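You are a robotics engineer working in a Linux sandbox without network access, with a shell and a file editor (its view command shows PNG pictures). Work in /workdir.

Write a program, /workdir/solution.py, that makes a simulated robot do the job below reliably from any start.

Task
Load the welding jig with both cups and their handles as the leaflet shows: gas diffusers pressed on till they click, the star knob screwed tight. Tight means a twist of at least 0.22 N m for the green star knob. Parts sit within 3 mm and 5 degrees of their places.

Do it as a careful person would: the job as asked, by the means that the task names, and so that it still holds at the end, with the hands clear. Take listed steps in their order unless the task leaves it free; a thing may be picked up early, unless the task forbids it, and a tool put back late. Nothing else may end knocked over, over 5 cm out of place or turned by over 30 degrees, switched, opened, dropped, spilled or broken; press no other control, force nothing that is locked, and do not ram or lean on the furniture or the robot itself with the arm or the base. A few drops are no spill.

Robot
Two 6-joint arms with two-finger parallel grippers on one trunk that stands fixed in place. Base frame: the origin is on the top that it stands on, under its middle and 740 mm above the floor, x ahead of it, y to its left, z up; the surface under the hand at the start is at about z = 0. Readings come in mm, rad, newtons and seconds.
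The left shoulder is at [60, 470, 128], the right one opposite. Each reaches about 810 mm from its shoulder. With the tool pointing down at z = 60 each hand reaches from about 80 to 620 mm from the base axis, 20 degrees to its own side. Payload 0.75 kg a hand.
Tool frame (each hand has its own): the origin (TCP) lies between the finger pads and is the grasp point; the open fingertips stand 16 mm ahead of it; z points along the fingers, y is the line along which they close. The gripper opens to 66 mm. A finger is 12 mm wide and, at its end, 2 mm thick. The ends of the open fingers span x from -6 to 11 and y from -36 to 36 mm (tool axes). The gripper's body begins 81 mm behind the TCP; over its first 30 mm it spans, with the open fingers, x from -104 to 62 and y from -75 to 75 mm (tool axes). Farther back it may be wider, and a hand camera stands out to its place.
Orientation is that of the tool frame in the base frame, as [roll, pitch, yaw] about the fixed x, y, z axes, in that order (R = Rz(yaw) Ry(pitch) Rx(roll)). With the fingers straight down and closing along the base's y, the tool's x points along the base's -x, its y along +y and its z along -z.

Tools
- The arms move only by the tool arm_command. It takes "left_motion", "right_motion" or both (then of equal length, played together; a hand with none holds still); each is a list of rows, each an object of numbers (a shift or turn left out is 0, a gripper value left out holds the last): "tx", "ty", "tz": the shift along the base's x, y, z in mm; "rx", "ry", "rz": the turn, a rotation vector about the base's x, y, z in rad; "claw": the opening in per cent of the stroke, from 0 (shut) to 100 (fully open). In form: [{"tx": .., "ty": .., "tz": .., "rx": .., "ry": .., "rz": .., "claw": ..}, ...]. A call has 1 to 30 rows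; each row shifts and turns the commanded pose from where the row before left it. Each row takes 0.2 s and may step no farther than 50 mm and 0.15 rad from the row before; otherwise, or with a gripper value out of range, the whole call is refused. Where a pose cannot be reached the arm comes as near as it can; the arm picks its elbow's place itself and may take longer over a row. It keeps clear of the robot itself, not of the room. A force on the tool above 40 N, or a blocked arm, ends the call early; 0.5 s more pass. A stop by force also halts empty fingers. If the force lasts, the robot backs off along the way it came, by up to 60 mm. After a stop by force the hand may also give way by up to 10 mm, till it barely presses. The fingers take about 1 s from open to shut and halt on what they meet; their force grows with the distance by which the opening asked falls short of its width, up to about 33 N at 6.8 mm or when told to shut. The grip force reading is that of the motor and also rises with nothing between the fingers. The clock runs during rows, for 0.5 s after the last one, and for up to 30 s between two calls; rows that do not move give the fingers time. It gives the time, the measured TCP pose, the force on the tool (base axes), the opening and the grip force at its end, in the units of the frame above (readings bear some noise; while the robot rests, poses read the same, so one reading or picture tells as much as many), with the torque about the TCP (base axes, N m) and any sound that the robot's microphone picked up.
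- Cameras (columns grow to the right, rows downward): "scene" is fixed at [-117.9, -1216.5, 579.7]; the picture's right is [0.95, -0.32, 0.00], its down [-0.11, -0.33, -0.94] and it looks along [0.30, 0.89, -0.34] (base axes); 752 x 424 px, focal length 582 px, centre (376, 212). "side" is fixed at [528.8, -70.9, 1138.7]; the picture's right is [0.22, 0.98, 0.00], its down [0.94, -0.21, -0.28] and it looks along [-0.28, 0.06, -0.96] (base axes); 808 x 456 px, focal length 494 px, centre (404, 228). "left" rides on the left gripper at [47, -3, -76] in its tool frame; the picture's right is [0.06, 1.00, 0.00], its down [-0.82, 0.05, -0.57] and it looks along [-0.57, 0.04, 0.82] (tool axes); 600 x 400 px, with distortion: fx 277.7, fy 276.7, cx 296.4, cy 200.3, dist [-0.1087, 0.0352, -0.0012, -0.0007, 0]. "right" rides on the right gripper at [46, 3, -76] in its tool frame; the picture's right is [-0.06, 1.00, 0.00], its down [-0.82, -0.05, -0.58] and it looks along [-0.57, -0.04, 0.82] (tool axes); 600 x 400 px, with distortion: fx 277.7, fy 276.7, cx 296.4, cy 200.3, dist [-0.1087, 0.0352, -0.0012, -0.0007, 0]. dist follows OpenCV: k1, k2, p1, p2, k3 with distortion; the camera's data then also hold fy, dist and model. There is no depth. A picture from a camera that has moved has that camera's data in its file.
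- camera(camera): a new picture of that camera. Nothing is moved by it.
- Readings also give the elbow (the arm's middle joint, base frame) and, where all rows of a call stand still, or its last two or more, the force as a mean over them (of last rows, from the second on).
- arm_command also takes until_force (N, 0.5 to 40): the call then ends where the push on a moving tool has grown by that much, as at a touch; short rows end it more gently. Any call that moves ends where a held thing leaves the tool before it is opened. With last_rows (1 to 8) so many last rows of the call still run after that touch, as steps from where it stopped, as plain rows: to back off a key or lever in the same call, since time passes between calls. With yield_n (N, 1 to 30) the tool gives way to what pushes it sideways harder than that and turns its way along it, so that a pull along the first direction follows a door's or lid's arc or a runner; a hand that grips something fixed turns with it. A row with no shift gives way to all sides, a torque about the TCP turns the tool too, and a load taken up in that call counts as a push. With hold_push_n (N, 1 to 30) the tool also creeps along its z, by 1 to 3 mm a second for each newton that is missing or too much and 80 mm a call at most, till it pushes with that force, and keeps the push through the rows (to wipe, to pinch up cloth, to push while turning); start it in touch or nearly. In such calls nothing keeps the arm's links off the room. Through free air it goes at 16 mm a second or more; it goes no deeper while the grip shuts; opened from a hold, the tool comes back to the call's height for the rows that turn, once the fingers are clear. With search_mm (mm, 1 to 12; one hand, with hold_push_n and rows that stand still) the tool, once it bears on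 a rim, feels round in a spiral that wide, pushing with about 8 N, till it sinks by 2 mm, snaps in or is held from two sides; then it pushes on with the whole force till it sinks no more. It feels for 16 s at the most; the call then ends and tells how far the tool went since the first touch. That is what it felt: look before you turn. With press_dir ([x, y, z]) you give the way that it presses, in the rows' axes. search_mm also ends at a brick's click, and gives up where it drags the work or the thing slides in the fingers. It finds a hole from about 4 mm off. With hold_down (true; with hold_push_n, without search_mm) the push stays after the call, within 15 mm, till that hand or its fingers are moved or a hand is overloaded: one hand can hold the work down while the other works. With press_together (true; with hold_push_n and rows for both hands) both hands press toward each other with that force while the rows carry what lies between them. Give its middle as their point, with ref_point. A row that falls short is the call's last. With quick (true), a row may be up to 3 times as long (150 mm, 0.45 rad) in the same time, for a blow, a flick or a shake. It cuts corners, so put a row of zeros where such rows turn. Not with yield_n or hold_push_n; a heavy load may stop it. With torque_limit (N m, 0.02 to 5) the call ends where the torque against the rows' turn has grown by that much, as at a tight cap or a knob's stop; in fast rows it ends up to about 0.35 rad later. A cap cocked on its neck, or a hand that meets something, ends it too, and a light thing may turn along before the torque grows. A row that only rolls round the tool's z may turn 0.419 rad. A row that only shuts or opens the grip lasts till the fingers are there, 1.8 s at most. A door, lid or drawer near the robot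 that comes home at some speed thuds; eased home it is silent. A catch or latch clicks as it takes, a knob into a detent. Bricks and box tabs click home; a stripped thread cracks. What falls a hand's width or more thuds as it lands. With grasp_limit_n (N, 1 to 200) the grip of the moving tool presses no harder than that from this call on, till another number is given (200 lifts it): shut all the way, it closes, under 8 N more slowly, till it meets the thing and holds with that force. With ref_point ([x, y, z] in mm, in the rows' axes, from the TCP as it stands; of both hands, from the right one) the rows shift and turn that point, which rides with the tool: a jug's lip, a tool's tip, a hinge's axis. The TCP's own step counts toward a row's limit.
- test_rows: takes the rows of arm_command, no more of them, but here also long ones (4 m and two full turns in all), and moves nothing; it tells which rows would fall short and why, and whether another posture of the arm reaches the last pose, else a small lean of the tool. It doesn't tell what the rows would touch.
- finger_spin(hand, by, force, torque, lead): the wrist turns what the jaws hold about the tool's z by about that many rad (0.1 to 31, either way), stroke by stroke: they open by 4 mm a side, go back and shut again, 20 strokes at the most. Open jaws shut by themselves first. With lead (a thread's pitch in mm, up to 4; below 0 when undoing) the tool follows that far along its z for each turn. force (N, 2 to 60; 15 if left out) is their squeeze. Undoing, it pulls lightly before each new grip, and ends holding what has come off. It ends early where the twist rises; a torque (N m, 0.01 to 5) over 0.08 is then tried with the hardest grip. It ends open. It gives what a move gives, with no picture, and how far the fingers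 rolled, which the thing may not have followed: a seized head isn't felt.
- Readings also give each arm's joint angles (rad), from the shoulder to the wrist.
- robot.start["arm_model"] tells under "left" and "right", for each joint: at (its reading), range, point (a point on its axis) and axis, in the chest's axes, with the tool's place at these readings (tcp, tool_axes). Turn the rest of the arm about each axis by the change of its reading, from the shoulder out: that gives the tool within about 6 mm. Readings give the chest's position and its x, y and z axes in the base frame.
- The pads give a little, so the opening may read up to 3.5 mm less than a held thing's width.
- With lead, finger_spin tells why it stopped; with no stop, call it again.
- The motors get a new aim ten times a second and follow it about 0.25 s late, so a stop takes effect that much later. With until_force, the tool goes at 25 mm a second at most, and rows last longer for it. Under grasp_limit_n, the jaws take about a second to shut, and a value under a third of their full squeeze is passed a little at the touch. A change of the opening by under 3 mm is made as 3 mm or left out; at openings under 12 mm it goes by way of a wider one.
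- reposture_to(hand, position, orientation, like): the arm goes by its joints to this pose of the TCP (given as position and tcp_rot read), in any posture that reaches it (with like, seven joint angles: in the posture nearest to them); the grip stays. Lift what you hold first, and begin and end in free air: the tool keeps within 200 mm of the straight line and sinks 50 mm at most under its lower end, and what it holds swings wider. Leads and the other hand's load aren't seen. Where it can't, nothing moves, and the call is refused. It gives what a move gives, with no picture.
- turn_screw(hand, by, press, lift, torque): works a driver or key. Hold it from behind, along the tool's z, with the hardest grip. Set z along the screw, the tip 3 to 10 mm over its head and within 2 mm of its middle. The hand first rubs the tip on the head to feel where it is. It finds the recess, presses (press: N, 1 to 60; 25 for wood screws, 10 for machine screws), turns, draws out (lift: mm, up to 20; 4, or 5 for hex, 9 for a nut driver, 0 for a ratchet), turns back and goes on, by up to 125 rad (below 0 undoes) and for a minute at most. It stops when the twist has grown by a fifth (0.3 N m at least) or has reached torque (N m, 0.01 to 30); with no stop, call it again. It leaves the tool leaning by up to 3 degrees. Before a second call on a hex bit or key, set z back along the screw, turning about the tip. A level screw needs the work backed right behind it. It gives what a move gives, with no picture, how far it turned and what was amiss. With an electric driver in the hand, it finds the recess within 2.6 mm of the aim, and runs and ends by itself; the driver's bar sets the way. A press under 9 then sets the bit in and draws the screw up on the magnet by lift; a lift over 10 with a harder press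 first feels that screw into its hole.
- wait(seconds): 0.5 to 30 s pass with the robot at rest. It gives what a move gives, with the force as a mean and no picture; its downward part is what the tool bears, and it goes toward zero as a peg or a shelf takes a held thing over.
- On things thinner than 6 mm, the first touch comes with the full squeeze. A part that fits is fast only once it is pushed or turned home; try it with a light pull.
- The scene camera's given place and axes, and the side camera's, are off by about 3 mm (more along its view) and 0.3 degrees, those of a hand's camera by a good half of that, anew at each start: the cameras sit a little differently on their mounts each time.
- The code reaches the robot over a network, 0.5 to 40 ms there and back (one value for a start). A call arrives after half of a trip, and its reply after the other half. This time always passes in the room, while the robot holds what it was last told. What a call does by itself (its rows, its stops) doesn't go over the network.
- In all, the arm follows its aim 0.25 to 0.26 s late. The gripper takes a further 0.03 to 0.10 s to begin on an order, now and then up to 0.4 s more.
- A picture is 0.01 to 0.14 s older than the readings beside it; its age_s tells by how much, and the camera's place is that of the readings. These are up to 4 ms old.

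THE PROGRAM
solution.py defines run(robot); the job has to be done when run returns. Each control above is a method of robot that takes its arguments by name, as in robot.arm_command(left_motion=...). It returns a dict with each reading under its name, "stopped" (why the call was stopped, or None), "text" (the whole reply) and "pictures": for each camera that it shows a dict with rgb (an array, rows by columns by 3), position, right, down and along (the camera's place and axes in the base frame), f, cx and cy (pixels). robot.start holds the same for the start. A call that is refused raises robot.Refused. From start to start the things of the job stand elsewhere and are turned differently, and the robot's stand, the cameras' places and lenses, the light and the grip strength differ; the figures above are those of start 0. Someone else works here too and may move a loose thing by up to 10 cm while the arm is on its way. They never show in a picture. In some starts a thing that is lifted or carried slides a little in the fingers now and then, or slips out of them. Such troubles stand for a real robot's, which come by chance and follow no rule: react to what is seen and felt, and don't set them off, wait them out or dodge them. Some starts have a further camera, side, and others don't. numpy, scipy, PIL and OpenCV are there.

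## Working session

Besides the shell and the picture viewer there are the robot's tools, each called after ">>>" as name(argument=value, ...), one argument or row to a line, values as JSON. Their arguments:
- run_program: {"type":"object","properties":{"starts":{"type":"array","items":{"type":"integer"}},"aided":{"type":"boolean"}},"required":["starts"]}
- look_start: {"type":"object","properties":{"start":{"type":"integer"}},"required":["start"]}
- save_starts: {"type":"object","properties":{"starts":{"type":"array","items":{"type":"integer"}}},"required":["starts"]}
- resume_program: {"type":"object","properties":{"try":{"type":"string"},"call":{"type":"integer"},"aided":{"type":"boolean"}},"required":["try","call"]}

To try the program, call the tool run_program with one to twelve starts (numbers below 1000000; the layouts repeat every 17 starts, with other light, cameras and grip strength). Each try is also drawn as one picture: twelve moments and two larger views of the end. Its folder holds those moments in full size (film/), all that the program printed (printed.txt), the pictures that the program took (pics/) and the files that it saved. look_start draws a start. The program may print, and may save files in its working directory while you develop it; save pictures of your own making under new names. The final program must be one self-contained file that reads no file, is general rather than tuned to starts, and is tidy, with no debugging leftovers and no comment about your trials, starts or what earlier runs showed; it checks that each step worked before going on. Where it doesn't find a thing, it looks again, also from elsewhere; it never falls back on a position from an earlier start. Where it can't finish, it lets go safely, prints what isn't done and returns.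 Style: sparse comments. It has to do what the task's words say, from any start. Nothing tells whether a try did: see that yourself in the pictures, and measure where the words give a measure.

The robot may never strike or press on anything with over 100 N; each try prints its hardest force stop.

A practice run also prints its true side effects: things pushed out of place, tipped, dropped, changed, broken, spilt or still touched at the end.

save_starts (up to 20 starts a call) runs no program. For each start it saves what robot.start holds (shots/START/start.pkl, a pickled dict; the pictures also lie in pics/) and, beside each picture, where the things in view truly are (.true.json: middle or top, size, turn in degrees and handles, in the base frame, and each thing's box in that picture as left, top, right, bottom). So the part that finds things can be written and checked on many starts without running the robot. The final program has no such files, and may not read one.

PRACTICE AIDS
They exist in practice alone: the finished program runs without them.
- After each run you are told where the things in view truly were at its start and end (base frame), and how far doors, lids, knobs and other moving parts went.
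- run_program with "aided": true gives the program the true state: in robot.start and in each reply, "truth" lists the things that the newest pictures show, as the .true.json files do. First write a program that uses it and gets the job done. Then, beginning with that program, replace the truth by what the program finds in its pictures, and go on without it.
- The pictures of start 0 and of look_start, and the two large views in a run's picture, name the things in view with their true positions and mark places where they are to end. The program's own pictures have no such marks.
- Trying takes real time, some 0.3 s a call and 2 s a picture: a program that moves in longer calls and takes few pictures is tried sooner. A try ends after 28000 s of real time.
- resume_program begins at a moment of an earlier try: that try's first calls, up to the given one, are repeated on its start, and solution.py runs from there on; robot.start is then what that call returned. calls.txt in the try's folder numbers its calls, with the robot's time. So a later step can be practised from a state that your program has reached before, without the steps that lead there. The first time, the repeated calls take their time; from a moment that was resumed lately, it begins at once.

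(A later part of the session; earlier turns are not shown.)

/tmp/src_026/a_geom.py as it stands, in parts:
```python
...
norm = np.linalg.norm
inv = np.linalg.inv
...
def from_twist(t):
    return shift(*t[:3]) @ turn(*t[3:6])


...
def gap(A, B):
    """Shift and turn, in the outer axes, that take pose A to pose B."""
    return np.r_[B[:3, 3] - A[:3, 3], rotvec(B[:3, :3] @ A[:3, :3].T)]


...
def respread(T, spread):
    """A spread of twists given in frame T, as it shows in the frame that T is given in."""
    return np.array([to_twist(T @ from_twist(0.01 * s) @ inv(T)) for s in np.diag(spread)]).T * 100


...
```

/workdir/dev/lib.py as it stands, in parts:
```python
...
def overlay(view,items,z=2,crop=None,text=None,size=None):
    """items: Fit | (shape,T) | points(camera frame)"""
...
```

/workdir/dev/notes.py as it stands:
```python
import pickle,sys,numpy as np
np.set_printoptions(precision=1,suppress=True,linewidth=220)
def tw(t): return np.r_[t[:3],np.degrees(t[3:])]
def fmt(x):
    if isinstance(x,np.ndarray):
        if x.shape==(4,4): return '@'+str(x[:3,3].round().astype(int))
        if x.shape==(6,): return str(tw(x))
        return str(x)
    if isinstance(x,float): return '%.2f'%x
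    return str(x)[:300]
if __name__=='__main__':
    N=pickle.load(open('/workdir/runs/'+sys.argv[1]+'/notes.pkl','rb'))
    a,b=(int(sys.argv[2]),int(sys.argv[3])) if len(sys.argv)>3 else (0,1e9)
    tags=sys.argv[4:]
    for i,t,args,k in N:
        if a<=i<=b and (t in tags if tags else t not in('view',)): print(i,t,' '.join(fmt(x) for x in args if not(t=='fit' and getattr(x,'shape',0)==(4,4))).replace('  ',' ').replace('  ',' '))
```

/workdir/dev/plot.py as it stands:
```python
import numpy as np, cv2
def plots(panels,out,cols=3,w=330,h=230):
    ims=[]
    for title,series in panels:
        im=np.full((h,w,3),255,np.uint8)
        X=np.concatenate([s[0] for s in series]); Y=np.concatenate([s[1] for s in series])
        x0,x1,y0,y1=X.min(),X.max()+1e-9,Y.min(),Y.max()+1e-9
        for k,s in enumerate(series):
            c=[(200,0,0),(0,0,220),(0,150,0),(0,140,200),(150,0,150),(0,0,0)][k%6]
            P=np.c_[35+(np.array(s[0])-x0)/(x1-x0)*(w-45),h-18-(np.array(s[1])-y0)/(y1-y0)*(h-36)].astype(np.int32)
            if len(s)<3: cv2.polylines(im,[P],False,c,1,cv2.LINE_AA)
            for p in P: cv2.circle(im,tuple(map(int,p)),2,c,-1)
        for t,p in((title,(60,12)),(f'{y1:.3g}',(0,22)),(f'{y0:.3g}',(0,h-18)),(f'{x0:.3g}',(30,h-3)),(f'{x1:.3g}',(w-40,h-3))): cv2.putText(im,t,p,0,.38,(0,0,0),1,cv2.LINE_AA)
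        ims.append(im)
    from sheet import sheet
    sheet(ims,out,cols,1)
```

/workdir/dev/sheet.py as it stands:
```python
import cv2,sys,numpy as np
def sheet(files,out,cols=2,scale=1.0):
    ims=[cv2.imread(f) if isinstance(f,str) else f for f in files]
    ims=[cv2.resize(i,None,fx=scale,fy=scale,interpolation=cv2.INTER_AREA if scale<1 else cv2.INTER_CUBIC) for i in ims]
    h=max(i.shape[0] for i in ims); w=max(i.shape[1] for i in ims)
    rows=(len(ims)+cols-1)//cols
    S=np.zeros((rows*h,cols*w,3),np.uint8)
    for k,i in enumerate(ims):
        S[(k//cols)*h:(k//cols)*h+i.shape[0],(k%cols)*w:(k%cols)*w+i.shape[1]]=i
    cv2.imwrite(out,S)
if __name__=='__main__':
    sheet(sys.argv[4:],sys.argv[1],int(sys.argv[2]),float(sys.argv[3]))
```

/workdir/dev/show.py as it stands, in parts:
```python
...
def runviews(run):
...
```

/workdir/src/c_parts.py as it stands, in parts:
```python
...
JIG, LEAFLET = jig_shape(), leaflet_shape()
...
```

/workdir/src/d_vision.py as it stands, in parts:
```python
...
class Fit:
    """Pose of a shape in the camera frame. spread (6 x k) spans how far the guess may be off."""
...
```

```bash
cd /workdir; sed -n 1,280p src/i_job.py
```

```text
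# ---------------------------------------------------------------- the job

# heading, radius and roll of the hand about the left shoulder
SURVEY = ((0.1, 175, 0.8), (0.1, 175, -0.8), (-0.8, 175, -0.8), (-0.8, 175, 0.8), (-0.7, 290, 0), (-1.2, 400, -0.8),
          (-1.2, 400, 0.8), (-0.6, 400, 0.8), (-0.6, 400, 0), (-0.6, 400, -0.8), (0, 380, -0.8), (0, 380, 0.8))
BENCH_END = 650.0


class Job:
    def __init__(self, robot):
        self.arms = [Arm(robot, name) for name in ("left", "right")]
        self.parts, self.scenery = [], []
        self.held = None
        self.tight = False

    # ---- surroundings

    def things(self, without=None):
        """(shape, pose) of all that is known to stand on the bench."""
        trunk = np.mean([arm.base()[:2, 3] for arm in self.arms], axis=0)
        return [(PLATE, np.eye(4)), (PINS, np.eye(4)), (TRUNK, shift(*trunk)),
                *((ARM_FOOT, shift(*arm.foot[:2])) for arm in self.arms), *self.scenery,
                *((part.kind.shape, part.pose) for part in self.parts if part is not without)]

    def screens(self, view, without=None):
        return [(part.kind.shape, inv(view.pose) @ part.pose) for part in self.parts if part is not without]

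    def missing(self, kind):
        return len(kind.seats) - sum(part.kind is kind for part in self.parts)

    def open_seats(self, kind):
        taken = [part.pose for part in self.parts if part.kind is kind and part.seated]
        return [seat for seat in kind.seats if all(norm(gap(seat, pose)[:2]) > 30 for pose in taken)]

    def nearest_arm(self, point):
        return min(self.arms, key=lambda arm: norm(arm.foot[:2] - point[:2]))

    # ---- moving about

    def travel(self, goal, opening=None):
        """Goes to the goal over the top of everything."""
        arm, room, start = self.arm, Room(self.things(self.held)), self.arm.pose
        bodies = [(hand_shape(round(max(arm.opening, opening or 0))), np.eye(4))]
        bodies += [(self.held.kind.shape, self.held.in_hand)] if self.held else []
        hang = max(T[2, 3] - apply(T @ at, shape.corners)[:, 2].min() for shape, at in bodies for T in (start, goal))
        for height in np.arange(85, 330, 20) + hang:
            path = arm.arc(start, goal, height)
            crossing = [T for T in path if T[2, 3] > height - 1]
            if all(room.clearance(shape, T @ at) > 17 for T in crossing for shape, at in bodies):
                break
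        arm.glide(path, opening=opening)

    def attempt(self, step, *arguments):
        """Takes a step that may fall short without harm."""
        try:
            step(*arguments)
        except Trouble as trouble:
            print(trouble)
            dbg('trouble', str(trouble))
            self.arm.anchor()

    def park(self):
        self.arm.trim = np.eye(4)
        for _ in range(2):
            if norm(gap(self.arm.pose, self.arm.parked)[:3]) > 30:
                self.attempt(self.travel, self.arm.parked)

    def use(self, arm):
        """One arm works at a time; the other one stays parked."""
        if arm is not self.arm:
            self.park()
        self.arm = arm
        return arm

    # ---- looking

    def look(self):
        """A picture whose pose is made exact by the jig, where that shows."""
        arm = self.arm
        arm.trim = np.eye(4)
        view = arm.look()
        if self.held:
            self.held.pose = arm.pose @ self.held.in_hand
        fit = Fit(view, JIG, inv(view.pose), arm.jig_spread(), self.screens(view), tries=600)
        dbg('jig', arm.name, fit.support, fit.length, to_twist(inv(arm.pose) @ inv(fit.pose) @ inv(arm.mount())))
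        if fit.support > 0.75 and fit.length > 150:
            arm.learn(arm.q, fit)
            view.pose = inv(fit.pose)
            arm.trim = inv(arm.model(arm.q)) @ view.pose @ inv(arm.mount())
        dbg('view', view.pose, arm.gain, arm.level, arm.mount(), arm.opening, arm.base())
        return view

    def look_from(self, goal):
        self.attempt(self.travel, goal, STROKE)
        return self.look()

    def calibrate(self):
        """Finds the jig and looks at it in several postures, so that the arm learns its errors."""
        arm = self.arm
        for x, y, z in (255, 250, 280), (290, 170, 310), (220, 110, 310), (260, 310, 310):
            self.face_jig(x, y, z)
            view = arm.look()
            balance(arm, view)
            view.pose = inv(arm.base()) @ view.pose
            arm.rough_base = inv(spot_plate(view))
            view = self.look()
            if arm.sightings:
                break
        else:
            raise Trouble("the jig is not to be seen")
        view.screens = []
        fingers = Fit(view, finger_shape(arm.opening, "any"), inv(arm.mount()), [1.5, 1.5, 2, 0.002, 0.002, 0.002])
        if fingers.support > 0.6:
            arm.learn(None, fingers)
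        heading, radius = arm.polar(shift(0, arm.side * 110) @ DOWN)[:2]
        for z, inward, roll in (200, 0, 0), (200, 0, 1.3), (190, 0, -1.3), (150, -0.5, 0):
            goal = arm.within_reach([heading, radius + 80 * inward, z, 0, inward, roll * arm.side])
            arm.glide(arm.arc(arm.pose, goal, 200))
            self.look()
        arm.glide(arm.arc(arm.pose, arm.parked, 200))

    def face_jig(self, x, y, z):
        arm = self.arm
        goal = arm.base() @ shift(x, arm.side * y, z) @ turn(z=-arm.side * np.pi / 2) @ DOWN
        if norm(gap(arm.pose, goal)[:3]) > 15:
            arm.glide(arm.arc(arm.pose, goal, 0))

    def survey(self, askew=0.0):
        views = []
        for arm in map(self.use, self.arms):
            self.park()
            for heading, radius, roll in SURVEY:
                goal = arm.within_reach([heading * arm.side, radius, 285, 0, 0, (roll + askew) * arm.side])
                views.append(self.look_from(goal))
                dbg('survey')
        return views

    def is_loose_part(self, finders, part):
        """Tells a part from the things already known and from finished mugs, which it notes as obstacles."""
        centre = part.kind.centre(part.pose)[None]
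        known = any(shape.distance(apply(inv(T), centre))[0] < 2 for shape, T in self.things() if shape is not PINS)
        if known or abs(apply(inv(self.arm.base()), centre)[0, 1]) > BENCH_END:
            return False
        mug = part.kind is CUP and CUP.tilt(part.pose) < 0.3 and has_handle(finders, part.pose)
        self.scenery += [(MUG, part.pose)] if mug else []
        return not mug

    def take_stock(self, views):
        finders = [Finder(view, self.things()) for view in views]
        for kind in filter(self.missing, LEAFLET_ORDER):
            for part in gather(finders, kind, kind.stands):
                dbg('seen', kind.name, part.quality, part.pose)
                if part.quality > 0.6 and self.is_loose_part(finders, part) and self.missing(kind):
                    self.parts.append(part)

    def look_round(self, point, roll):
        arm, room = self.use(self.nearest_arm(point)), Room(self.things())
        heading, radius = arm.polar(shift(*point[:2]) @ DOWN)[:2]
        for z in range(230, 331, 25):
            goal = arm.within_reach([heading, np.clip(radius - 30, 200, 430), z, 0, 0, roll])
            if room.clearance(hand_shape(STROKE), goal) > 17:
                break
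        return self.look_from(goal)

    def search(self, kind, point):
        """Looks for a lost part, first round the point and then all over the bench."""
        def promise(part):
            return part.quality - 0.3 * ramp(norm(kind.centre(part.pose)[:2] - point[:2]), 150, 300)

        finders, refuted = [], []
        for askew in None, 0, 0.8, -1.2:
            views = [self.look_round(point, roll) for roll in (-1.6, 0, 1.6)] if askew is None else self.survey(askew)
            finders += [Finder(view, self.things()) for view in views]
            for part in sorted(gather(finders, kind, kind.stands + kind.falls), key=promise, reverse=True):
                dbg('seen', kind.name, part.quality, part.pose, float(kind.tilt(part.pose)))
                place = kind.centre(part.pose)[:2]
                fresh = promise(part) > 0.3 and all(norm(place - spot) > 30 for spot in refuted)
                if fresh and self.is_loose_part(finders, part):
                    part = part if kind.tilt(part.pose) < 0.3 and part.quality > 0.8 else self.examine(part)
                    if part:
                        return self.parts.append(part)
                    refuted.append(place)
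        raise Trouble(f"a {kind.name} is nowhere to be seen")

    def close_views(self, centre, first=0.0):
        """Yields pictures of a place from four sides, as far as the arm gets there."""
        arm, room = self.use(self.nearest_arm(centre)), Room(self.things())
        for side in first + np.arange(4) * np.pi / 2:
            for back, lean in itertools.product((140, 170, 200), (0.35, 0, -0.3)):
                T = (shift(*centre) @ turn(z=side) @ shift(back, 0, back) @ turn(y=lean) @ turn(z=np.pi) @ DOWN
                     @ shift(*-arm.mount()[:3, 3]))
                if T[2, 3] > 85 and arm.ease(T) > 0 and room.hand_room(T, STROKE) > 15 and arm.allows(T, STROKE):
                    yield self.look_from(T)
                    break

    def examine(self, part):
        """Finds out how a part lies; gives None if it is no such part."""
        views = self.close_views(part.kind.centre(part.pose), np.arctan2(part.pose[1, 2], part.pose[0, 2]))
        finders = [Finder(view, self.things()) for view in views]
        part = likeliest(finders, part) if finders else part
        sure = part.quality > (0.75 if part.kind.mirrors(part.pose) else 0.45)
        return part if sure and self.is_loose_part(finders, part) else None

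    def refit(self, view, part, pose, spread):
        fit = Fit(view, part.kind.shape, inv(view.pose) @ pose, spread, self.screens(view, part))
        dbg('fit', part.kind.name, fit.support, fit.length, fit.pose, gap(pose, view.pose @ fit.pose), fit.score)
        return fit

    def locate(self, part):
        """Measures a loose part's pose anew from where the hand is."""
        view, kind, planned = self.look(), part.kind, part.pose
        finder, tipped = Finder(view, self.things(part)), kind.tilt(planned) > 0.03
        if kind.mirrors(planned):
            found = finder.sharpen(kind, planned)
            pose, support = found.pose, np.sqrt(found.quality)
        else:
            spread = [3, 3, 2.5, 0.04, 0.04, 0.1] if tipped else [3, 3, 2.5, 0.004, 0.004, 0.1 * bool(kind.period) + 1e-4]
            fit = max((self.refit(view, part, guess, level_spread(kind, guess, spread))
                       for guess in (planned, finder.overlap(kind, planned, 12)[1])), key=lambda fit: fit.score)
            pose, support = view.pose @ fit.pose, fit.support
        dbg('hover', kind.name, support, finder.overlap(kind, pose, 0)[0], finder.merit(Part(kind, pose, 0.0)), gap(planned, pose))
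        if support < 0.45:
            raise Trouble(f"the {kind.name} does not lie where it did")
        if kind is BLOCK and not tipped:
            turned = finder.identify(kind, pose).pose
            pose = turned if norm(gap(pose, turned)[3:]) > 0.5 else pose
        part.pose = pose
        if norm(gap(planned, pose)[:3]) > 18 or norm(gap(planned, pose)[3:]) > 0.3:
            raise Shifted(f"the {kind.name} lies otherwise than it seemed")

    def look_in_hand(self):
        """Measures how the part sits in the fingers; tells whether it was found there."""
        arm, part, view, best = self.arm, self.held, self.look(), None
        firm, loose = [1, 0.4, 1, 0.02, 0.04, 0.03], [3, 0.4, 3, 0.02, 0.16, 0.03]
        for slide, spread in [(0, firm)] + [(slide, loose) for slide in range(0, 31, 5)]:
            pose = shift(z=-slide) @ arm.pose @ part.in_hand
            fit = self.refit(view, part, pose, respread(inv(pose) @ arm.pose @ shift(*PAD), spread))
            merit = fit.support + 0.15 * (spread is firm)
            if best is None or merit > best[0]:
                best = merit, fit
            if best[0] > 0.9:
                break
        fit = best[1]
        dbg('inhand', part.kind.name, fit.support, gap(part.in_hand, arm.mount() @ fit.pose), arm.opening)
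        if fit.support > 0.35:
            part.pose, part.in_hand = view.pose @ fit.pose, arm.mount() @ fit.pose
        return fit.support > 0.35

    def check_hold(self, move, slack):
        part = move.part
        if not move.grasp.fits(self.arm.opening):
            raise Trouble(f"the {part.kind.name} has slipped out of the fingers")
        if not move.grasp.blind and not part.kind.mirrors(part.pose):
            found = self.look_in_hand()
            slip = to_twist(shift(*-PAD) @ part.in_hand @ move.grasp.pose @ shift(*PAD))
            if not found or norm(slip[:3]) > slack or norm(slip[3:]) > 0.2:
                raise Trouble(f"the {part.kind.name} has slid in the fingers")

    def inspect(self, view, part, seat):
        """Tells whether the part shows at its seat, and notes how well it sits there."""
        kind, proud = part.kind, KNOB.rest * (part.kind is KNOB)
        guess = shift(z=proud / 2) @ seat
        fit = self.refit(view, part, guess, level_spread(kind, guess, [1.5, 1.5, 3, 0.04, 0.04, 0.04 + proud / 30]))
        if fit.support < 0.7:
            loose = self.refit(view, part, shift(z=4) @ guess, level_spread(kind, guess, [3, 3, 5, 0.15, 0.15, 0.1]))
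            fit = loose if loose.support > fit.support + 0.15 else fit
        dbg('share', kind.name, fit.support, float(fit.share_of(kind.tone)), fit.length)
        if fit.support < 0.45 or fit.support * fit.share_of(kind.tone) < 0.27 or fit.length < 70:
            return False
        pose = view.pose @ fit.pose
        off, turned = kind.centre(pose) - kind.centre(seat), gap(seat, pose)[3:]
        dbg('check', kind.name, fit.support, np.r_[off, turned])
        straight = norm(turned[:2]) < 0.075 and (abs(turned[2]) < 0.075 or kind.period < 1)
        part.seated = straight and norm(off[:2]) < 2.5 and off[2] < proud + 2.8 and (kind is not DIFFUSER or part.snapped)
        part.pose = seat if part.seated and kind is not KNOB else pose
        return True

    # ---- taking a part and putting it down
```

```bash
cd /workdir; sed -n 281,540p src/i_job.py; cat dev/logwrap.py; cat dev/show.py
```

```text
    def pick(self, move):
        arm, part, grasp = self.use(move.arm), move.part, move.grasp
        part.pose, arm.sounds = move.source, ""
        self.travel(part.pose @ grasp.pose @ shift(z=-HOVER), grasp.opening)
        self.locate(part)
        T = part.pose @ grasp.pose
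        near = (apply(part.pose, part.kind.shape.corners)[:, 2].max() + 14 - apply(T, TIP)[2]) / -T[2, 2]
        if near < HOVER - 15:
            arm.line(T @ shift(z=-near), step=15)
            self.locate(part)
            T = part.pose @ grasp.pose
        arm.line(shift(z=1.5) @ T, step=12)
        arm.settle(T, PAD, 1.2)
        arm.grip(0)
        dbg('grip', part.kind.name, arm.opening, gap(arm.pose, T))
        if not grasp.fits(arm.opening):
            raise Trouble(f"the {part.kind.name} is not between the fingers")
        part.in_hand = inv(arm.pose) @ part.pose
        part.in_hand[1, 3] -= apply(part.in_hand @ grasp.pose, PAD)[1]
        self.held, part.origin = part, part.pose
        arm.lift(part.kind.mass)
        self.check_hold(move, 7)

    def set_down(self, pose):
        arm, part = self.arm, self.held
        way = gap(arm.pose @ part.in_hand, pose)
        if norm(way[:2]) > 15 or norm(way[3:]) > 0.3:
            self.travel(shift(z=35) @ pose @ inv(part.in_hand))
            if not part.kind.mirrors(pose):
                self.look_in_hand()
            arm.line(shift(z=12) @ pose @ inv(part.in_hand), step=8)
        arm.line(shift(z=-1.5) @ pose @ inv(part.in_hand), step=4, free=False)
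        part.pose = pose

    def let_go(self, move):
        arm, self.held = self.arm, None
        arm.grip(move.grasp.opening)
        if move.part.kind is HANDLE and move.part.pose[2, 3] > 45:
            arm.line(shift(*(-18 * arm.pose[:2, 2])) @ arm.pose, step=4)
        arm.withdraw(HOVER - 5)

    # ---- seating it

    def insert(self, move):
        arm, part, kind = self.arm, move.part, move.part.kind

        def tool(height):
            return shift(z=height) @ move.seat @ inv(part.in_hand)

        def height():
            return gap(move.seat, arm.pose @ part.in_hand)[2]

        def sink(aim, enough):
            arm.line(tool(aim), step=4, free=False)
            for radius in 0.8, 1.5, 2.2:
                dbg('sink', aim, gap(move.seat, arm.pose @ part.in_hand))
                if height() < enough:
                    break
                arm.glide([shift(*xyz) @ tool(aim) for xyz in circle(radius, 0, count=8)] + [tool(aim)], free=False)
            return height() < enough

        aside = shift(*move.seat[:3, 0] * kind.detour[0])
        self.travel(aside @ tool(max(kind.touch + 15, kind.detour[1] + 10)))
        self.check_hold(move, 30)
        arm.line(aside @ tool(kind.touch + 5), step=8)
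        for _ in range(3):
            self.check_hold(move, 30)
            arm.settle(tool(kind.touch + 3), part.in_hand[:3, 3], 0.7)
            dbg('over', gap(move.seat, arm.pose @ part.in_hand))
            if sink(kind.touch - 5.5, kind.touch - 3):
                sink(kind.rest - 1.5, kind.rest + 2.5)
                self.look_in_hand()
                dbg('down', gap(move.seat, arm.pose @ part.in_hand))
                if height() < kind.touch - 3:
                    return
            arm.line(shift(z=kind.touch + 6 - height()) @ arm.pose, step=4)
        raise Trouble(f"the {kind.name} does not go onto its seat")

    def press_home(self, move):
        """Grips the diffuser above its shoulder and pushes, ever harder, until it snaps."""
        arm = self.arm
        T = shift(z=SHOULDER - apply(move.grasp.pose, TIP)[2]) @ move.seat @ move.grasp.pose
        arm.grip(move.grasp.width + 6)
        self.held = None
        arm.line(shift(z=3) @ T, step=8)
        arm.settle(shift(z=2) @ T, PAD, 1.0)
        arm.grip(0)
        for push in range(8, 33, 4):
            if arm.clicked:
                break
            arm.load = -push
            arm.glide([shift(z=gap(T, arm.pose)[2]) @ T], free=False)
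            dbg('press', push, gap(T, arm.pose), arm.reply[arm.name + '_ft_force'], arm.opening, arm.sounds)
        arm.load = 0
        arm.follow([arm.q], free=False)

    def jammed(self, move):
        part = move.part
        unseated = part.kind is HANDLE and part in self.parts and not part.seated and move.seat is not None
        return unseated and norm(gap(part.pose, move.seat)[:3]) < 7

    def tamp(self, move):
        """Rights a handle that has jammed in its slot, by a light push of the shut fingertips on its upper leg."""
        arm, T = self.use(move.arm), move.seat @ move.grasp.pose
        corners = apply(T, finger_shape(0).corners)
        lowest = corners[corners[:, 2] < corners[:, 2].min() + 1].mean(0)
        T = shift(*(HANDLE.centre(move.seat) + HANDLE_SPAN / 2 * UP - lowest)) @ T
        self.travel(shift(z=30) @ T, 0)
        arm.line(shift(z=10) @ T, step=8)
        arm.settle(shift(z=8) @ T, TIP, 1.0)
        arm.line(shift(z=-1.5) @ T, step=3, free=False)
        arm.line(shift(z=30) @ T, step=8)
        self.inspect(self.look_from(shift(z=30) @ T @ shift(z=-30)), move.part, move.seat)

    def tighten(self, knob):
        """Screws the knob down stroke by stroke until it resists with the twist TIGHT."""
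        arm, seat = self.use(self.nearest_arm(np.zeros(2))), KNOB.seats[0]
        grips = [seat @ turn(z=yaw_of(knob.pose)) @ spin @ shift(z=26) @ DOWN for spin in KNOB.spins]
        T = min(grips, key=lambda T: arm.joints_for(T)[5] if arm.ease(shift(z=40) @ T) > 0 else np.inf)
        arm.grip(56)
        self.travel(shift(z=40) @ T)
        stroke, lead = (2.9 - arm.q[5]) // KNOB.period * KNOB.period, THREAD_PITCH / (2 * np.pi)
        arm.line(shift(z=gap(seat, knob.pose)[2]) @ T, step=10)
        for _ in range(14):
            arm.settle(shift(z=max(gap(seat, knob.pose)[2], 0)) @ T, np.zeros(3), 1.0)
            start = arm.q[5]
            arm.grip(0)
            whole = arm.roll(stroke, stroke * lead, torque_limit=0.2)
            dbg('stroke', whole, arm.q[5], arm.twist, arm.opening, gap(seat, knob.pose)[2])
            while (not whole or arm.twist > 0.2) and arm.twist < TIGHT and arm.q[5] < 2.85 and arm.opening > 35:
                arm.roll(0.1)
                dbg('twist', arm.q[5], arm.twist, arm.opening)
            resists, turned = arm.twist >= TIGHT, arm.q[5] - start
            knob.pose = knob.pose @ shift(z=-turned * lead) @ turn(z=-turned)
            arm.grip(56)
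            if resists or abs(turned - stroke) > 0.15:
                break
            arm.roll(-turned)
        arm.line(shift(z=45) @ arm.pose, step=10)
        seen = self.inspect(self.look(), knob, seat @ turn(z=yaw_of(knob.pose)))
        self.tight = resists and seen and gap(seat, knob.pose)[2] < 2.5

    # ---- the whole of it

    def carry_out(self, move):
        part = move.part
        dbg('move', part.kind.name, move.arm.name, move.cost, move.seat is not None, move.grasp.pose, move.source, move.target)
        self.pick(move)
        if move.seat is None:
            self.set_down(move.target)
            return self.let_go(move)
        self.insert(move)
        if part.kind is DIFFUSER:
            self.press_home(move)
        self.let_go(move)
        part.snapped = self.arm.clicked
        if not self.inspect(self.look(), part, move.seat):
            raise Trouble(f"the {part.kind.name} is not at its seat")

    def recover(self, move, known):
        """Puts the part back if it is still held, frees the hand, and finds out where the part is."""
        arm, part = self.arm, move.part
        arm.load, part.snapped = 0, arm.clicked
        for _ in range(3):
            if self.held and move.grasp.fits(arm.opening) and not known and not part.snapped:
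                with contextlib.suppress(Trouble):
                    self.set_down(part.origin)
                    known = move.grasp.fits(arm.opening)
        point = apply(arm.pose, PAD)
        with contextlib.suppress(Trouble):
            self.let_go(move)
        arm.anchor()
        if not known and move.seat is not None and norm(point[:2] - move.seat[:2, 3]) < 30:
            views = itertools.chain([self.look()], self.close_views(part.kind.centre(move.seat)))
            known = any(self.inspect(view, part, move.seat) for view in views)
        if not known:
            self.parts.remove(part)
            self.search(part.kind, point)

    def next_move(self, kind):
        def planner(part):
            return Planner(self.arms, Room(self.things(part)), part, self.open_seats(part.kind))

        loose = [part for part in self.parts if not part.seated]
        planners = [planner(part) for part in loose if part.kind is kind]
        plans = [list(map(Planner.direct, planners, order)) for order in itertools.permutations(range(len(planners)))]
        move = cheapest(min(plans, key=lambda plan: sum(min(move.cost, 7) for move in plan)))
        if move.cost > 6:
            move = cheapest([move, *(planner.relay(move.cost) for planner in planners)])
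        for wanted in (planner.part for planner in planners):
            for distance, k in sorted((norm(gap(part.pose, wanted.pose)[:2]), k) for k, part in enumerate(loose)):
                if move.cost == np.inf and distance < ELBOW_ROOM - 10 and (distance or kind.tilt(wanted.pose) > 0.3):
                    move = planner(loose[k]).shunt(wanted.pose[:2, 3])
        if move.cost == np.inf:
            raise Trouble(f"found no way to take the {kind.name} to its seat")
        return move

    def load(self, kind):
        for _ in range(9 * len(kind.seats)):
            while self.missing(kind):
                self.search(kind, np.zeros(2))
            move = self.next_move(kind)
            try:
                self.carry_out(move)
            except Trouble as trouble:
                print(trouble)
                dbg('trouble', str(trouble))
                self.recover(move, isinstance(trouble, Shifted))
            for _ in range(3):
                if self.jammed(move):
                    self.attempt(self.tamp, move)
            if not self.open_seats(kind):
                return
        raise Trouble(f"the {kind.name} would not be seated")

    def work(self):
        for self.arm in self.arms:
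            self.arm.anchor()
            self.face_jig(255, 250, 280)
        for self.arm in self.arms:
            self.calibrate()
        views = self.survey()
        self.scenery.append((LEAFLET, spot_leaflet(views)))
        self.take_stock(views)
        if any(map(self.missing, LEAFLET_ORDER)):
            self.take_stock(views + self.survey(0.8))
        for kind in LEAFLET_ORDER:
            self.load(kind)
        for _ in range(5):
            if not self.tight:
                self.attempt(self.tighten, next(part for part in self.parts if part.kind is KNOB))

    def finish(self):
        self.arm.load = 0
        if self.held:
            self.attempt(self.set_down, self.held.origin)
        self.held = None
        self.attempt(self.arm.grip, self.arm.opening + 10)
        self.park()
        unseated = [f"{len(self.open_seats(kind))} x {kind.name}" for kind in LEAFLET_ORDER if self.open_seats(kind)]
        print("Not seated: " + ", ".join(unseated) if unseated else "All parts are seated.")
        print("The star knob is tight." if self.tight else "The star knob is not tight.")


def run(robot):
    job = Job(robot)
    try:
        job.work()
    except Trouble as trouble:
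        print("Stopped:", trouble)
    finally:
        job.finish()


import pickle, time, traceback
class Log:
    def __init__(s,robot):
        s.r=robot; s.start=robot.start; s.Refused=robot.Refused; s.log=[('start',{},s.slim(robot.start))]; s.notes=[]
    def slim(s,r):
        d={k:v for k,v in r.items() if k!='pictures'}
        d['pictures']={c:{k:v for k,v in p.items() if k!='rgb'} for c,p in r.get('pictures',{}).items()}
        return d
    def __getattr__(s,name):
        def call(**kw):
            t=time.time(); r=getattr(s.r,name)(**kw); d=s.slim(r); d['wall']=time.time()-t; d['cpu']=time.process_time()
            d['stack']=[f.name for f in traceback.extract_stack()[4:-1]]; s.log.append((name,kw,d)); return r
        return call
_run=run
def dbg(tag,*a,**k):
    LOG.notes.append((len(LOG.log)-1,tag,a,k))
def run(robot):
    global LOG
    np.set_printoptions(precision=2,suppress=True,linewidth=200)
    LOG=Log(robot)
    try: _run(LOG)
    finally:
        import resource; dbg('memory',resource.getrusage(resource.RUSAGE_SELF).ru_maxrss/1024,time.process_time()); pickle.dump(LOG.log,open('log.pkl','wb')); pickle.dump(LOG.notes,open('notes.pkl','wb'))
from lib import *
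KINDS={k.name:k for k in LEAFLET_ORDER}
def runviews(run):
    run='/workdir/runs/'+run
    L=pickle.load(open(run+'/log.pkl','rb')); N=pickle.load(open(run+'/notes.pkl','rb'))
    fs=sorted((f for f in glob.glob(run+'/pics/*.png') if '/000_' not in f),key=lambda f:int(os.path.basename(f).split('_')[0]))
    idx=[i for i,c in enumerate(L) if c[0]=='camera']
    fs=fs[-len(idx):]
    files=dict(zip(idx,fs))
    def get(i):
        v=View(load(files[i])); v.notes=[(t,a) for j,t,a,k in N if j==i]; v.truth=L[i][2].get('truth'); v.name=L[i][1]['camera']
        for t,a in v.notes:
            if t=='view':
                v.pose,g,v.level,v.mount,v.opening,v.base=a; v.gain=g; v.screens=[(finger_screen(v.opening),inv(v.mount))]
        return v
    return idx,get,L,N
if __name__=='__main__':
    mode=sys.argv[1]; ims=[]
    for a in sys.argv[2:]:
        if 'start' in a: idx,get,L,N=runviews(a); continue
        for i in ([j for j in idx if int(a.split('-')[0])<=j<=int(a.split('-')[-1])]):
            v=get(i); fits=sorted([a for t,a in v.notes if t=='fit'],key=lambda a:a[1])
            items=[(KINDS[fits[-1][0]].shape,fits[-1][3])] if fits and 'f' in mode else []
            if 'j' in mode: items.append(Fit(v,JIG,inv(v.pose),[1e-3]*3+[1e-5]*3))
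            if 'h' in mode and fits: items.append(Fit(v,KINDS[fits[-1][0]].shape,fits[-1][3],[1e-3]*3+[1e-5]*3))
            txt='%d '%i+('%.2f'%fits[-1][1] if fits else '')
            ims.append(overlay(v,items,crop='auto',size=390,text=txt) if 'c' in mode else overlay(v,items,z=.66 if 's' in mode else 2 if 'b' in mode else 1,text=txt))
    sheet(ims,'/workdir/pics/s.png',min(len(ims),4 if 'c' in mode or 's' in mode else 3 if len(ims)>4 else 2))
```

```bash
cd /workdir/dev; export OMP_NUM_THREADS=1; python3 show.py j 040_start83 6-14 87; python3 notes.py 040_start83 0 30 view | cut -c1-400
```

```text
6 view @[-22 190 360] [1. 1. 1.] 121.24 @[ 47 -3 -78] 65.90 @[-244 -124 1]
8 view @[-34 146 278] [1. 1. 1.] 121.24 @[ 48 -3 -80] 65.90 @[-236 -128 3]
10 view @[ 17 152 281] [1. 1. 1.] 121.24 @[ 48 -3 -80] 65.90 @[-238 -124 4]
12 view @[-44 86 267] [1. 1. 1.] 121.24 @[ 48 -3 -80] 65.90 @[-238 -124 4]
14 view @[-88 198 196] [1. 1. 1.] 121.24 @[ 48 -3 -80] 65.90 @[-238 -124 4]
17 view @[ -6 -400 353] [1. 1. 1.] 136.62 @[ 47 3 -76] 65.90 @[-251 -100 1]
19 view @[ -23 -154 279] [1. 1. 1.] 136.62 @[ 47 2 -77] 65.90 @[-252 -105 3]
21 view @[ 40 -148 277] [1. 1. 1.] 136.62 @[ 47 2 -77] 65.90 @[-252 -105 3]
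23 view @[ -42 -106 266] [1. 1. 1.] 136.62 @[ 47 2 -77] 65.90 @[-252 -106 3]
25 view @[ -44 -225 193] [1. 1. 1.] 136.62 @[ 47 2 -77] 65.90 @[-252 -105 2]
28 view @[-91 396 364] [1. 1. 1.] 121.24 @[ 48 -3 -80] 65.90 @[-238 -124 4]
30 view @[-79 328 365] [1. 1. 1.] 121.24 @[ 48 -3 -80] 65.90 @[-238 -124 4]
```

View /workdir/pics/s.png

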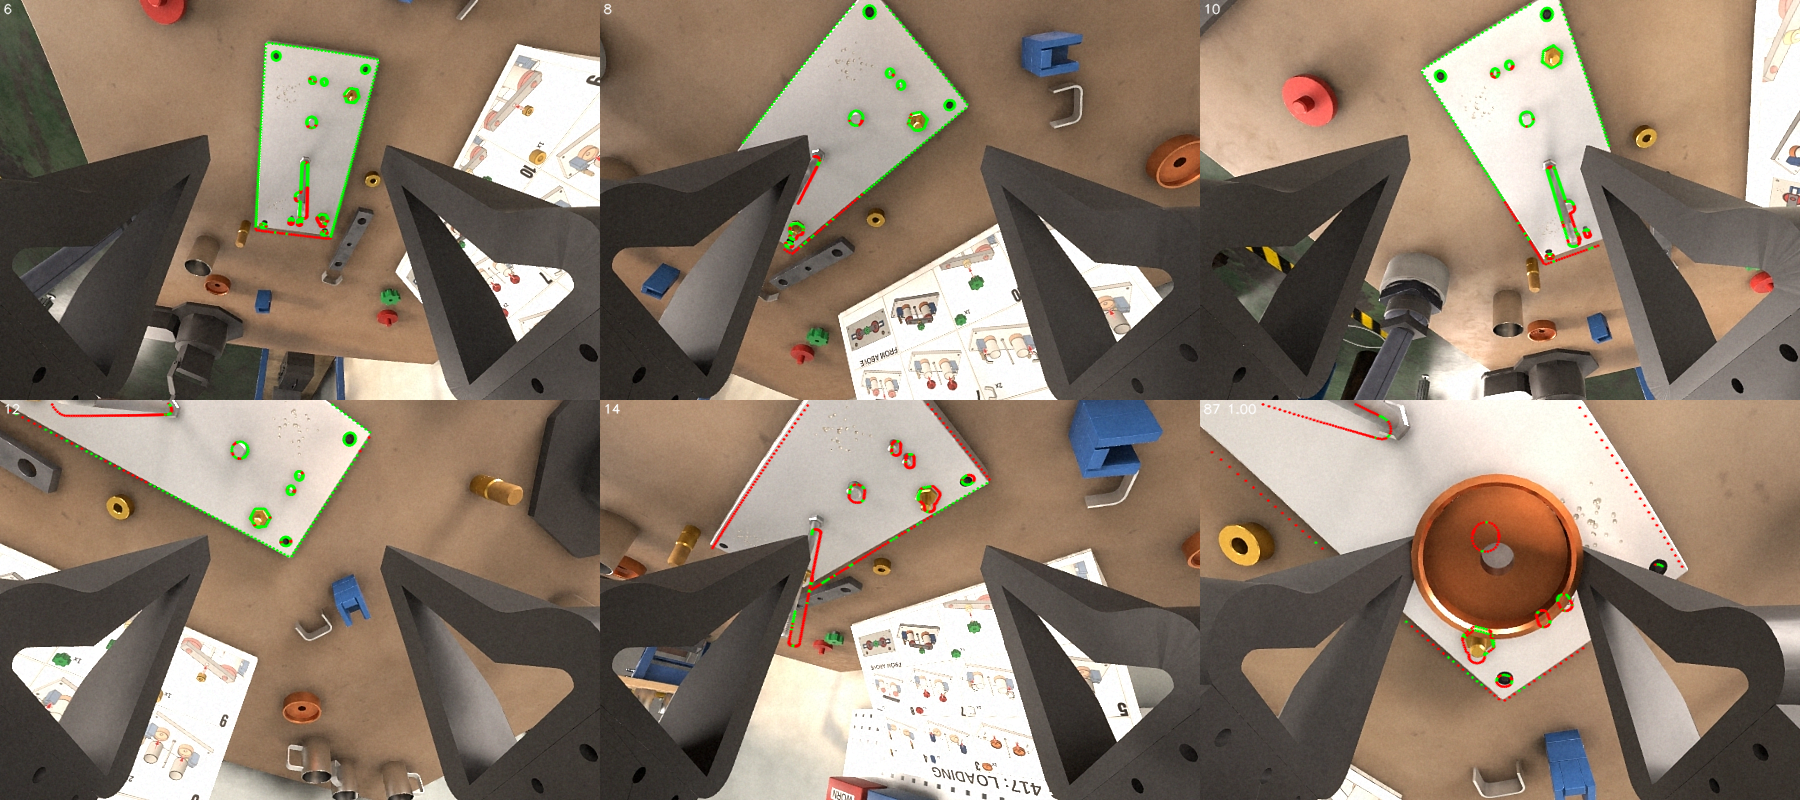

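```bash
cd /workdir/dev; export OMP_NUM_THREADS=1; cat lib.py | head -60; cat > jigwide.py <<'EOF'
from show import *
import time
run=sys.argv[1]
idx,get,L,N=runviews(run)
rng=np.random.default_rng(1)
for i in map(int,sys.argv[2:]):
    v=get(i); res=[]
    t=time.time()
    for k in range(12):
        S=respread(v.pose,[4,4,4,0.015,0.015,0.015])
        guess=inv(v.pose)@from_twist(S@rng.normal(size=6)*(k>0)*0.7)
        f=Fit(v,JIG,guess,S,tries=600)
        res.append((round(f.support,2),round(f.score,1),round(f.length),gap(v.pose,inv(f.pose))))
    print(i,time.time()-t)
    for r in res: print('   ',r[:3],r[3][:3].round(1),np.degrees(r[3][3:]).round(2))
EOF
python3 jigwide.py 040_start83 6 8 14
```

```text
import glob,json,pickle,sys,os,time
sys.path.insert(0,'/workdir/dev')
for f in sorted(glob.glob('/workdir/src/[a-y]_*.py')): exec(compile(open(f).read(),f,'exec'))
from sheet import sheet
from plot import plots
np.set_printoptions(precision=2,suppress=True,linewidth=200)
def load(png):
    d=json.load(open(png[:-4]+'.json')); d['rgb']=cv2.imread(png)[...,::-1].copy(); return d
def runpics(run):
    """(file, picture dict, last reading, truth) for each camera call"""
    L=pickle.load(open(run+'/log.pkl','rb'))
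    fs=sorted((f for f in glob.glob(run+'/pics/*.png') if '/000_' not in f),key=lambda f:int(os.path.basename(f).split('_')[0])); out=[]; last=L[0][2]
    for name,kw,r in L[1:]:
        if name=='camera': out.append((fs[len(out)],kw['camera'],last,r.get('truth')))
        elif 'left_position' in r: last=r
    return out
def readpose(r,side):
    T=shift(*r[side+'_position']); T[:3,:3]=Rotation.from_euler('xyz',r[side+'_tcp_rot']).as_matrix(); return T
def overlay(view,items,z=2,crop=None,text=None,size=None):
    """items: Fit | (shape,T) | points(camera frame)"""
    pts=[]
    for it in items:
        if isinstance(it,Fit):
            if hasattr(it,'trace'): pts+=[(u,(0,255,0) if h else (0,0,255)) for u,h in zip(view.project(apply(it.pose,it.trace.points)),it.hit)]
        elif isinstance(it,tuple): pts+=[(u,(255,255,0)) for u in Trace(view,it[0],it[1],1).uv]
        else: pts+=[(u,(255,0,255)) for u in view.project(it)]
    if crop=='auto' and pts:
        U=np.array([p[0] for p in pts]); c=(U.min(0)+U.max(0))/2; r=(U.max(0)-U.min(0)).max()/2+8; crop=(c[0]-r,c[1]-r,c[0]+r,c[1]+r)
    if crop is None or crop=='auto': crop=(0,0,*view.size)
    if size: z=size/(crop[2]-crop[0])
    M=np.array([[z,0,-z*crop[0]],[0,z,-z*crop[1]]],float)
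    im=cv2.warpAffine(np.clip(view.rgb[...,::-1],0,255).astype('u1'),M,(round(z*(crop[2]-crop[0])),round(z*(crop[3]-crop[1]))),flags=cv2.INTER_CUBIC)
    for u,c in pts:
        if np.abs(u).max()<5000: cv2.circle(im,tuple(int(v) for v in np.round((M@np.r_[u,1])*16)),12,c,-1,cv2.LINE_AA,4)
    if text: cv2.putText(im,text,(3,13),0,.42,(255,255,255),1,cv2.LINE_AA)
    return im
6 1.4309377670288086
    (np.float64(0.78), np.float64(45.1), 575) [ 0.7  0.9 -0. ] [-0.15  0.11 -0.04]
    (np.float64(0.81), np.float64(46.4), 574) [ 1.7  2.8 -0.3] [-0.45  0.26 -0.08]
    (np.float64(0.8), np.float64(45.1), 573) [ 1.5  1.3 -0.3] [-0.22  0.23 -0.09]
    (np.float64(0.82), np.float64(45.1), 572) [4.7 0.9 0.5] [-0.13  0.75 -0.07]
    (np.float64(0.84), np.float64(44.0), 571) [ 7.2 -1.4  1.5] [ 0.27  1.14 -0.14]
    (np.float64(0.79), np.float64(41.9), 574) [-1.  1. -0.] [-0.17 -0.14  0.04]
    (np.float64(0.79), np.float64(42.3), 573) [ 0.4 -1.1  1.2] [ 0.21  0.07 -0.  ]
    (np.float64(0.79), np.float64(44.0), 574) [ 0.8 -0.2  0.6] [ 0.06  0.13 -0.05]
    (np.float64(0.78), np.float64(44.6), 574) [ 0.4  1.6 -0.3] [-0.25  0.05 -0.08]
    (np.float64(0.78), np.float64(41.8), 574) [-1.2 -0.6  1.1] [ 0.13 -0.16  0.06]
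    (np.float64(0.78), np.float64(43.2), 576) [ 0.6 -0.5 -0.2] [ 0.08  0.08 -0.05]
    (np.float64(0.78), np.float64(43.3), 575) [ 1.   1.3 -1.1] [-0.24  0.13 -0.1 ]
8 1.5269854068756104
    (np.float64(0.87), np.float64(46.6), 509) [0.7 2.3 0.3] [-0.54  0.21  0.37]
    (np.float64(0.86), np.float64(40.8), 513) [-1.2  0.8  0.4] [-0.21 -0.19  0.41]
    (np.float64(0.87), np.float64(46.0), 509) [-0.   2.3 -0.1] [-0.55  0.05  0.4 ]
    (np.float64(0.82), np.float64(41.8), 522) [-0.8  1.8  0.1] [-0.41 -0.13  0.2 ]
    (np.float64(0.87), np.float64(45.3), 504) [0.8 2.  0. ] [-0.48  0.24  0.45]
    (np.float64(0.82), np.float64(44.1), 526) [-2.3  2.3 -0.2] [-0.53 -0.44  0.27]
    (np.float64(0.86), np.float64(42.4), 504) [-0.6  0.7  0.2] [-0.22 -0.04  0.51]
    (np.float64(0.86), np.float64(45.0), 505) [-0.   1.8  0. ] [-0.44  0.06  0.46]
    (np.float64(0.87), np.float64(38.4), 510) [2.4 0.8 0.6] [-0.2   0.54  0.24]
    (np.float64(0.89), np.float64(48.0), 506) [2.  3.1 0.2] [-0.7   0.47  0.36]
    (np.float64(0.87), np.float64(44.3), 509) [1.  1.7 0.4] [-0.41  0.26  0.36]
    (np.float64(0.87), np.float64(45.3), 509) [0.7 2.3 0.2] [-0.53  0.19  0.37]
14 1.5309176445007324
    (np.float64(0.65), np.float64(22.5), 505) [ 2.2  0.4 -1.2] [-0.25  0.26  0.66]
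    (np.float64(0.75), np.float64(27.4), 472) [ 2.8 -0.2  0.2] [-0.78  1.12  1.75]
    (np.float64(0.61), np.float64(25.1), 507) [ 5.   0.1 -3.7] [-0.21  0.48  0.22]
    (np.float64(0.72), np.float64(24.1), 501) [ 3.3  3.6 -2.7] [-1.28  0.48  0.52]
    (np.float64(0.7), np.float64(23.7), 498) [ 2.9  1.2 -1.7] [-0.59  0.48  0.72]
    (np.float64(0.78), np.float64(28.4), 482) [ 5.   3.6 -1.6] [-1.49  1.22  0.88]
    (np.float64(0.6), np.float64(21.7), 521) [ 1.2  0.7 -6.5] [-0.45 -0.77  0.28]
    (np.float64(0.71), np.float64(30.0), 475) [ 3.3  1.7 -2.5] [-1.26  0.82  1.35]
    (np.float64(0.61), np.float64(22.4), 497) [ 4.1 -1.9  3.3] [0.61 1.13 0.77]
    (np.float64(0.65), np.float64(25.0), 498) [-2.1  1.4 -1.1] [-0.93 -0.06  1.54]
    (np.float64(0.65), np.float64(22.8), 502) [ 1.1  1.  -4.1] [-0.66 -0.2   0.78]
    (np.float64(0.63), np.float64(21.3), 510) [ 2.8 -2.6 -1.7] [ 0.73 -0.03  0.43]
```

```bash
cd /workdir/dev; export OMP_NUM_THREADS=1; cat > jigwide.py <<'EOF'
from show import *
import time
run=sys.argv[1]
idx,get,L,N=runviews(run)
rng=np.random.default_rng(1)
ims=[]
for i in map(int,sys.argv[2:]):
    v=get(i); res=[]
    t=time.time()
    for k in range(10):
        S=np.diag([4,4,4,0.04,0.04,0.03])
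        guess=inv(v.pose)@from_twist(S@rng.normal(size=6)*(k>0)*0.7)
        for it in range(3):
            f=Fit(v,JIG,guess,S,tries=600); guess=f.pose
        res.append((round(float(f.support),2),round(float(f.score),1),round(f.length),gap(v.pose,inv(f.pose)),f))
    print(i,time.time()-t,v.focal,v.centre,v.dist)
    for r in res: print('   ',r[:3],r[3][:3].round(1),np.degrees(r[3][3:]).round(2))
    ims.append(overlay(v,[max(res,key=lambda r:r[1])[4]],z=1.5))
sheet(ims,'/workdir/pics/s.png',2)
EOF
python3 jigwide.py 040_start83 6 8 14
```

```text
6 2.952657699584961 [277.7 276.7] [295.9 199.8] [-0.11  0.04 -0.   -0.    0.  ]
    (0.95, 59.8, 564) [ 8.1 11.9 -3.2] [-2.02  1.24 -0.28]
    (0.95, 59.8, 564) [ 8.1 11.9 -3.2] [-2.02  1.24 -0.28]
    (0.95, 59.8, 564) [ 8.1 11.9 -3.2] [-2.02  1.24 -0.28]
    (0.95, 59.8, 564) [ 8.1 11.9 -3.2] [-2.02  1.24 -0.28]
    (0.95, 59.8, 564) [ 8.1 11.9 -3.2] [-2.02  1.24 -0.27]
    (0.95, 59.8, 564) [ 8.1 11.9 -3.2] [-2.02  1.24 -0.28]
    (0.95, 59.8, 564) [ 8.1 11.9 -3.2] [-2.02  1.24 -0.28]
    (0.95, 59.8, 564) [ 8.1 11.9 -3.2] [-2.02  1.24 -0.28]
    (0.95, 59.8, 564) [ 8.1 11.9 -3.2] [-2.02  1.24 -0.28]
    (0.95, 59.8, 564) [ 8.1 11.9 -3.2] [-2.02  1.24 -0.28]
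8 2.387869358062744 [277.7 276.7] [295.9 199.8] [-0.11  0.04 -0.   -0.    0.  ]
    (0.96, 60.4, 508) [ 4.1  8.  -0.7] [-1.76  0.88  0.17]
    (0.96, 60.4, 508) [ 4.1  8.  -0.7] [-1.76  0.88  0.17]
    (0.96, 60.4, 508) [ 4.1  8.  -0.7] [-1.77  0.88  0.17]
    (0.96, 60.4, 508) [ 4.1  8.  -0.7] [-1.76  0.88  0.17]
    (0.96, 60.4, 508) [ 4.1  8.  -0.7] [-1.76  0.88  0.17]
    (0.96, 60.4, 508) [ 4.   8.  -0.7] [-1.77  0.88  0.17]
    (0.96, 60.4, 508) [ 4.1  8.  -0.7] [-1.77  0.88  0.17]
    (0.96, 60.4, 508) [ 4.1  8.  -0.7] [-1.76  0.88  0.17]
    (0.96, 60.4, 508) [ 4.1  8.  -0.7] [-1.77  0.88  0.17]
    (0.96, 60.4, 508) [ 4.1  8.  -0.7] [-1.77  0.88  0.17]
14 2.97921085357666 [277.7 276.7] [295.9 199.8] [-0.11  0.04 -0.   -0.    0.  ]
    (0.94, 42.4, 474) [10.6 10.2 -2.6] [-3.22  2.41  0.02]
    (0.95, 42.4, 474) [10.7 10.2 -2.6] [-3.21  2.44  0.02]
    (0.95, 42.4, 474) [10.7 10.2 -2.6] [-3.22  2.43  0.02]
    (0.95, 42.4, 474) [10.6 10.2 -2.6] [-3.21  2.42  0.02]
    (0.94, 42.4, 474) [10.6 10.2 -2.6] [-3.22  2.41  0.02]
    (0.95, 42.4, 474) [10.6 10.2 -2.6] [-3.21  2.42  0.02]
    (0.94, 42.6, 482) [ 9.5 10.  -2.6] [-3.17  2.2   0.09]
    (0.95, 42.3, 474) [10.5 10.2 -2.7] [-3.23  2.38  0.02]
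    (0.94, 42.4, 474) [10.6 10.2 -2.6] [-3.22  2.41  0.02]
    (0.95, 42.3, 474) [10.6 10.2 -2.7] [-3.23  2.39  0.02]
```

```bash
cd /workdir/dev; export OMP_NUM_THREADS=1; nproc; cat > jigfree.py <<'EOF'
from show import *
for run in sys.argv[1:]:
    idx,get,L,N=runviews(run)
    J=[(j,a) for j,t,a,k in N if t=='jig']
    for n,(i,a) in enumerate(J):
        if a[2]<150 or (n>=10 and a[1]>0.82): continue
        v=get(i)
        if n>=34: continue
        guess=inv(v.pose)
        for it in range(2):
            f=Fit(v,JIG,guess,[4,4,4,0.04,0.04,0.03],tries=600); guess=f.pose
        g=gap(v.pose,inv(f.pose))
        if f.support>a[1]+0.04 or n<10 and np.degrees(norm(g[3:]))>0.5: print(run,n,i,a[0],'%.2f %4.0f -> %.2f %4.0f'%(a[1],a[2],f.support,f.length),'%.1f mm %.2f deg'%(norm(g[:3]),np.degrees(norm(g[3:]))),flush=True)
EOF
ls ../runs | grep -E '^0(3[4-9]|40)_' | grep -v start72 | while read r; do [ -f ../runs/$r/notes.pkl ] && echo $r; done > /tmp/rl.txt; wc -l /tmp/rl.txt; cat /tmp/rl.txt | xargs -P 3 -n 3 python3 jigfree.py 2>&1 | sort | head -150
```

```text
1
22 /tmp/rl.txt
037_start41 9 25 right 0.45  672 -> 0.94  685 3.7 mm 0.22 deg
037_start47 6 19 right 0.97  397 -> 0.96  399 3.9 mm 0.85 deg
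037_start47 8 23 right 0.99  386 -> 1.00  386 2.6 mm 0.57 deg
038_start56 9 25 right 0.86  673 -> 0.91  674 1.0 mm 0.20 deg
038_start57 8 23 right 0.99  371 -> 0.99  370 2.6 mm 0.55 deg
038_start58 9 25 right 0.86  583 -> 0.90  595 1.7 mm 0.45 deg
038_start60 1 8 left 0.36  739 -> 0.24  695 28.1 mm 3.97 deg
038_start60 13 34 left 0.24  370 -> 0.49  396 23.7 mm 1.84 deg
038_start60 17 42 left 0.67  459 -> 0.86  450 18.3 mm 1.35 deg
038_start60 18 44 left 0.75  326 -> 0.90  319 7.2 mm 1.01 deg
038_start60 3 12 left 0.58  799 -> 0.42  824 19.0 mm 0.63 deg
038_start60 4 14 left 0.11  678 -> 0.11  676 4.7 mm 0.79 deg
038_start60 8 23 right 0.96  399 -> 0.98  400 4.2 mm 0.89 deg
039_start61 2 10 left 0.94  446 -> 0.94  438 2.5 mm 0.52 deg
039_start61 24 57 right 0.81  193 -> 0.92  192 4.7 mm 0.58 deg
040_start81 6 19 right 0.92  386 -> 0.93  388 4.2 mm 0.88 deg
040_start81 8 23 right 0.91  388 -> 0.96  390 3.7 mm 0.81 deg
040_start81 9 25 right 0.81  461 -> 0.86  464 0.8 mm 0.09 deg
040_start83 0 6 left 0.78  576 -> 0.95  564 14.8 mm 2.39 deg
040_start83 1 8 left 0.77  522 -> 0.96  508 9.0 mm 1.97 deg
040_start83 12 32 left 0.72  343 -> 0.87  359 21.4 mm 2.14 deg
040_start83 13 34 left 0.80  440 -> 0.94  452 15.1 mm 2.15 deg
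040_start83 15 38 left 0.25  625 -> 0.90  611 10.9 mm 1.67 deg
040_start83 16 40 left 0.32  362 -> 0.93  368 12.0 mm 1.75 deg
040_start83 17 42 left 0.45  389 -> 0.97  392 8.1 mm 1.96 deg
040_start83 18 44 left 0.64  539 -> 0.95  527 8.2 mm 1.92 deg
040_start83 2 10 left 0.78  638 -> 0.95  640 10.1 mm 2.16 deg
040_start83 21 50 left 0.13  247 -> 0.90  266 21.2 mm 1.09 deg
040_start83 3 12 left 0.65  537 -> 0.95  520 9.6 mm 2.03 deg
040_start83 4 14 left 0.56  544 -> 0.95  483 14.1 mm 3.86 deg
040_start84 0 6 left 0.92  518 -> 0.93  513 6.4 mm 0.72 deg
040_start86 8 23 right 0.94  399 -> 0.94  400 4.7 mm 1.02 deg
```

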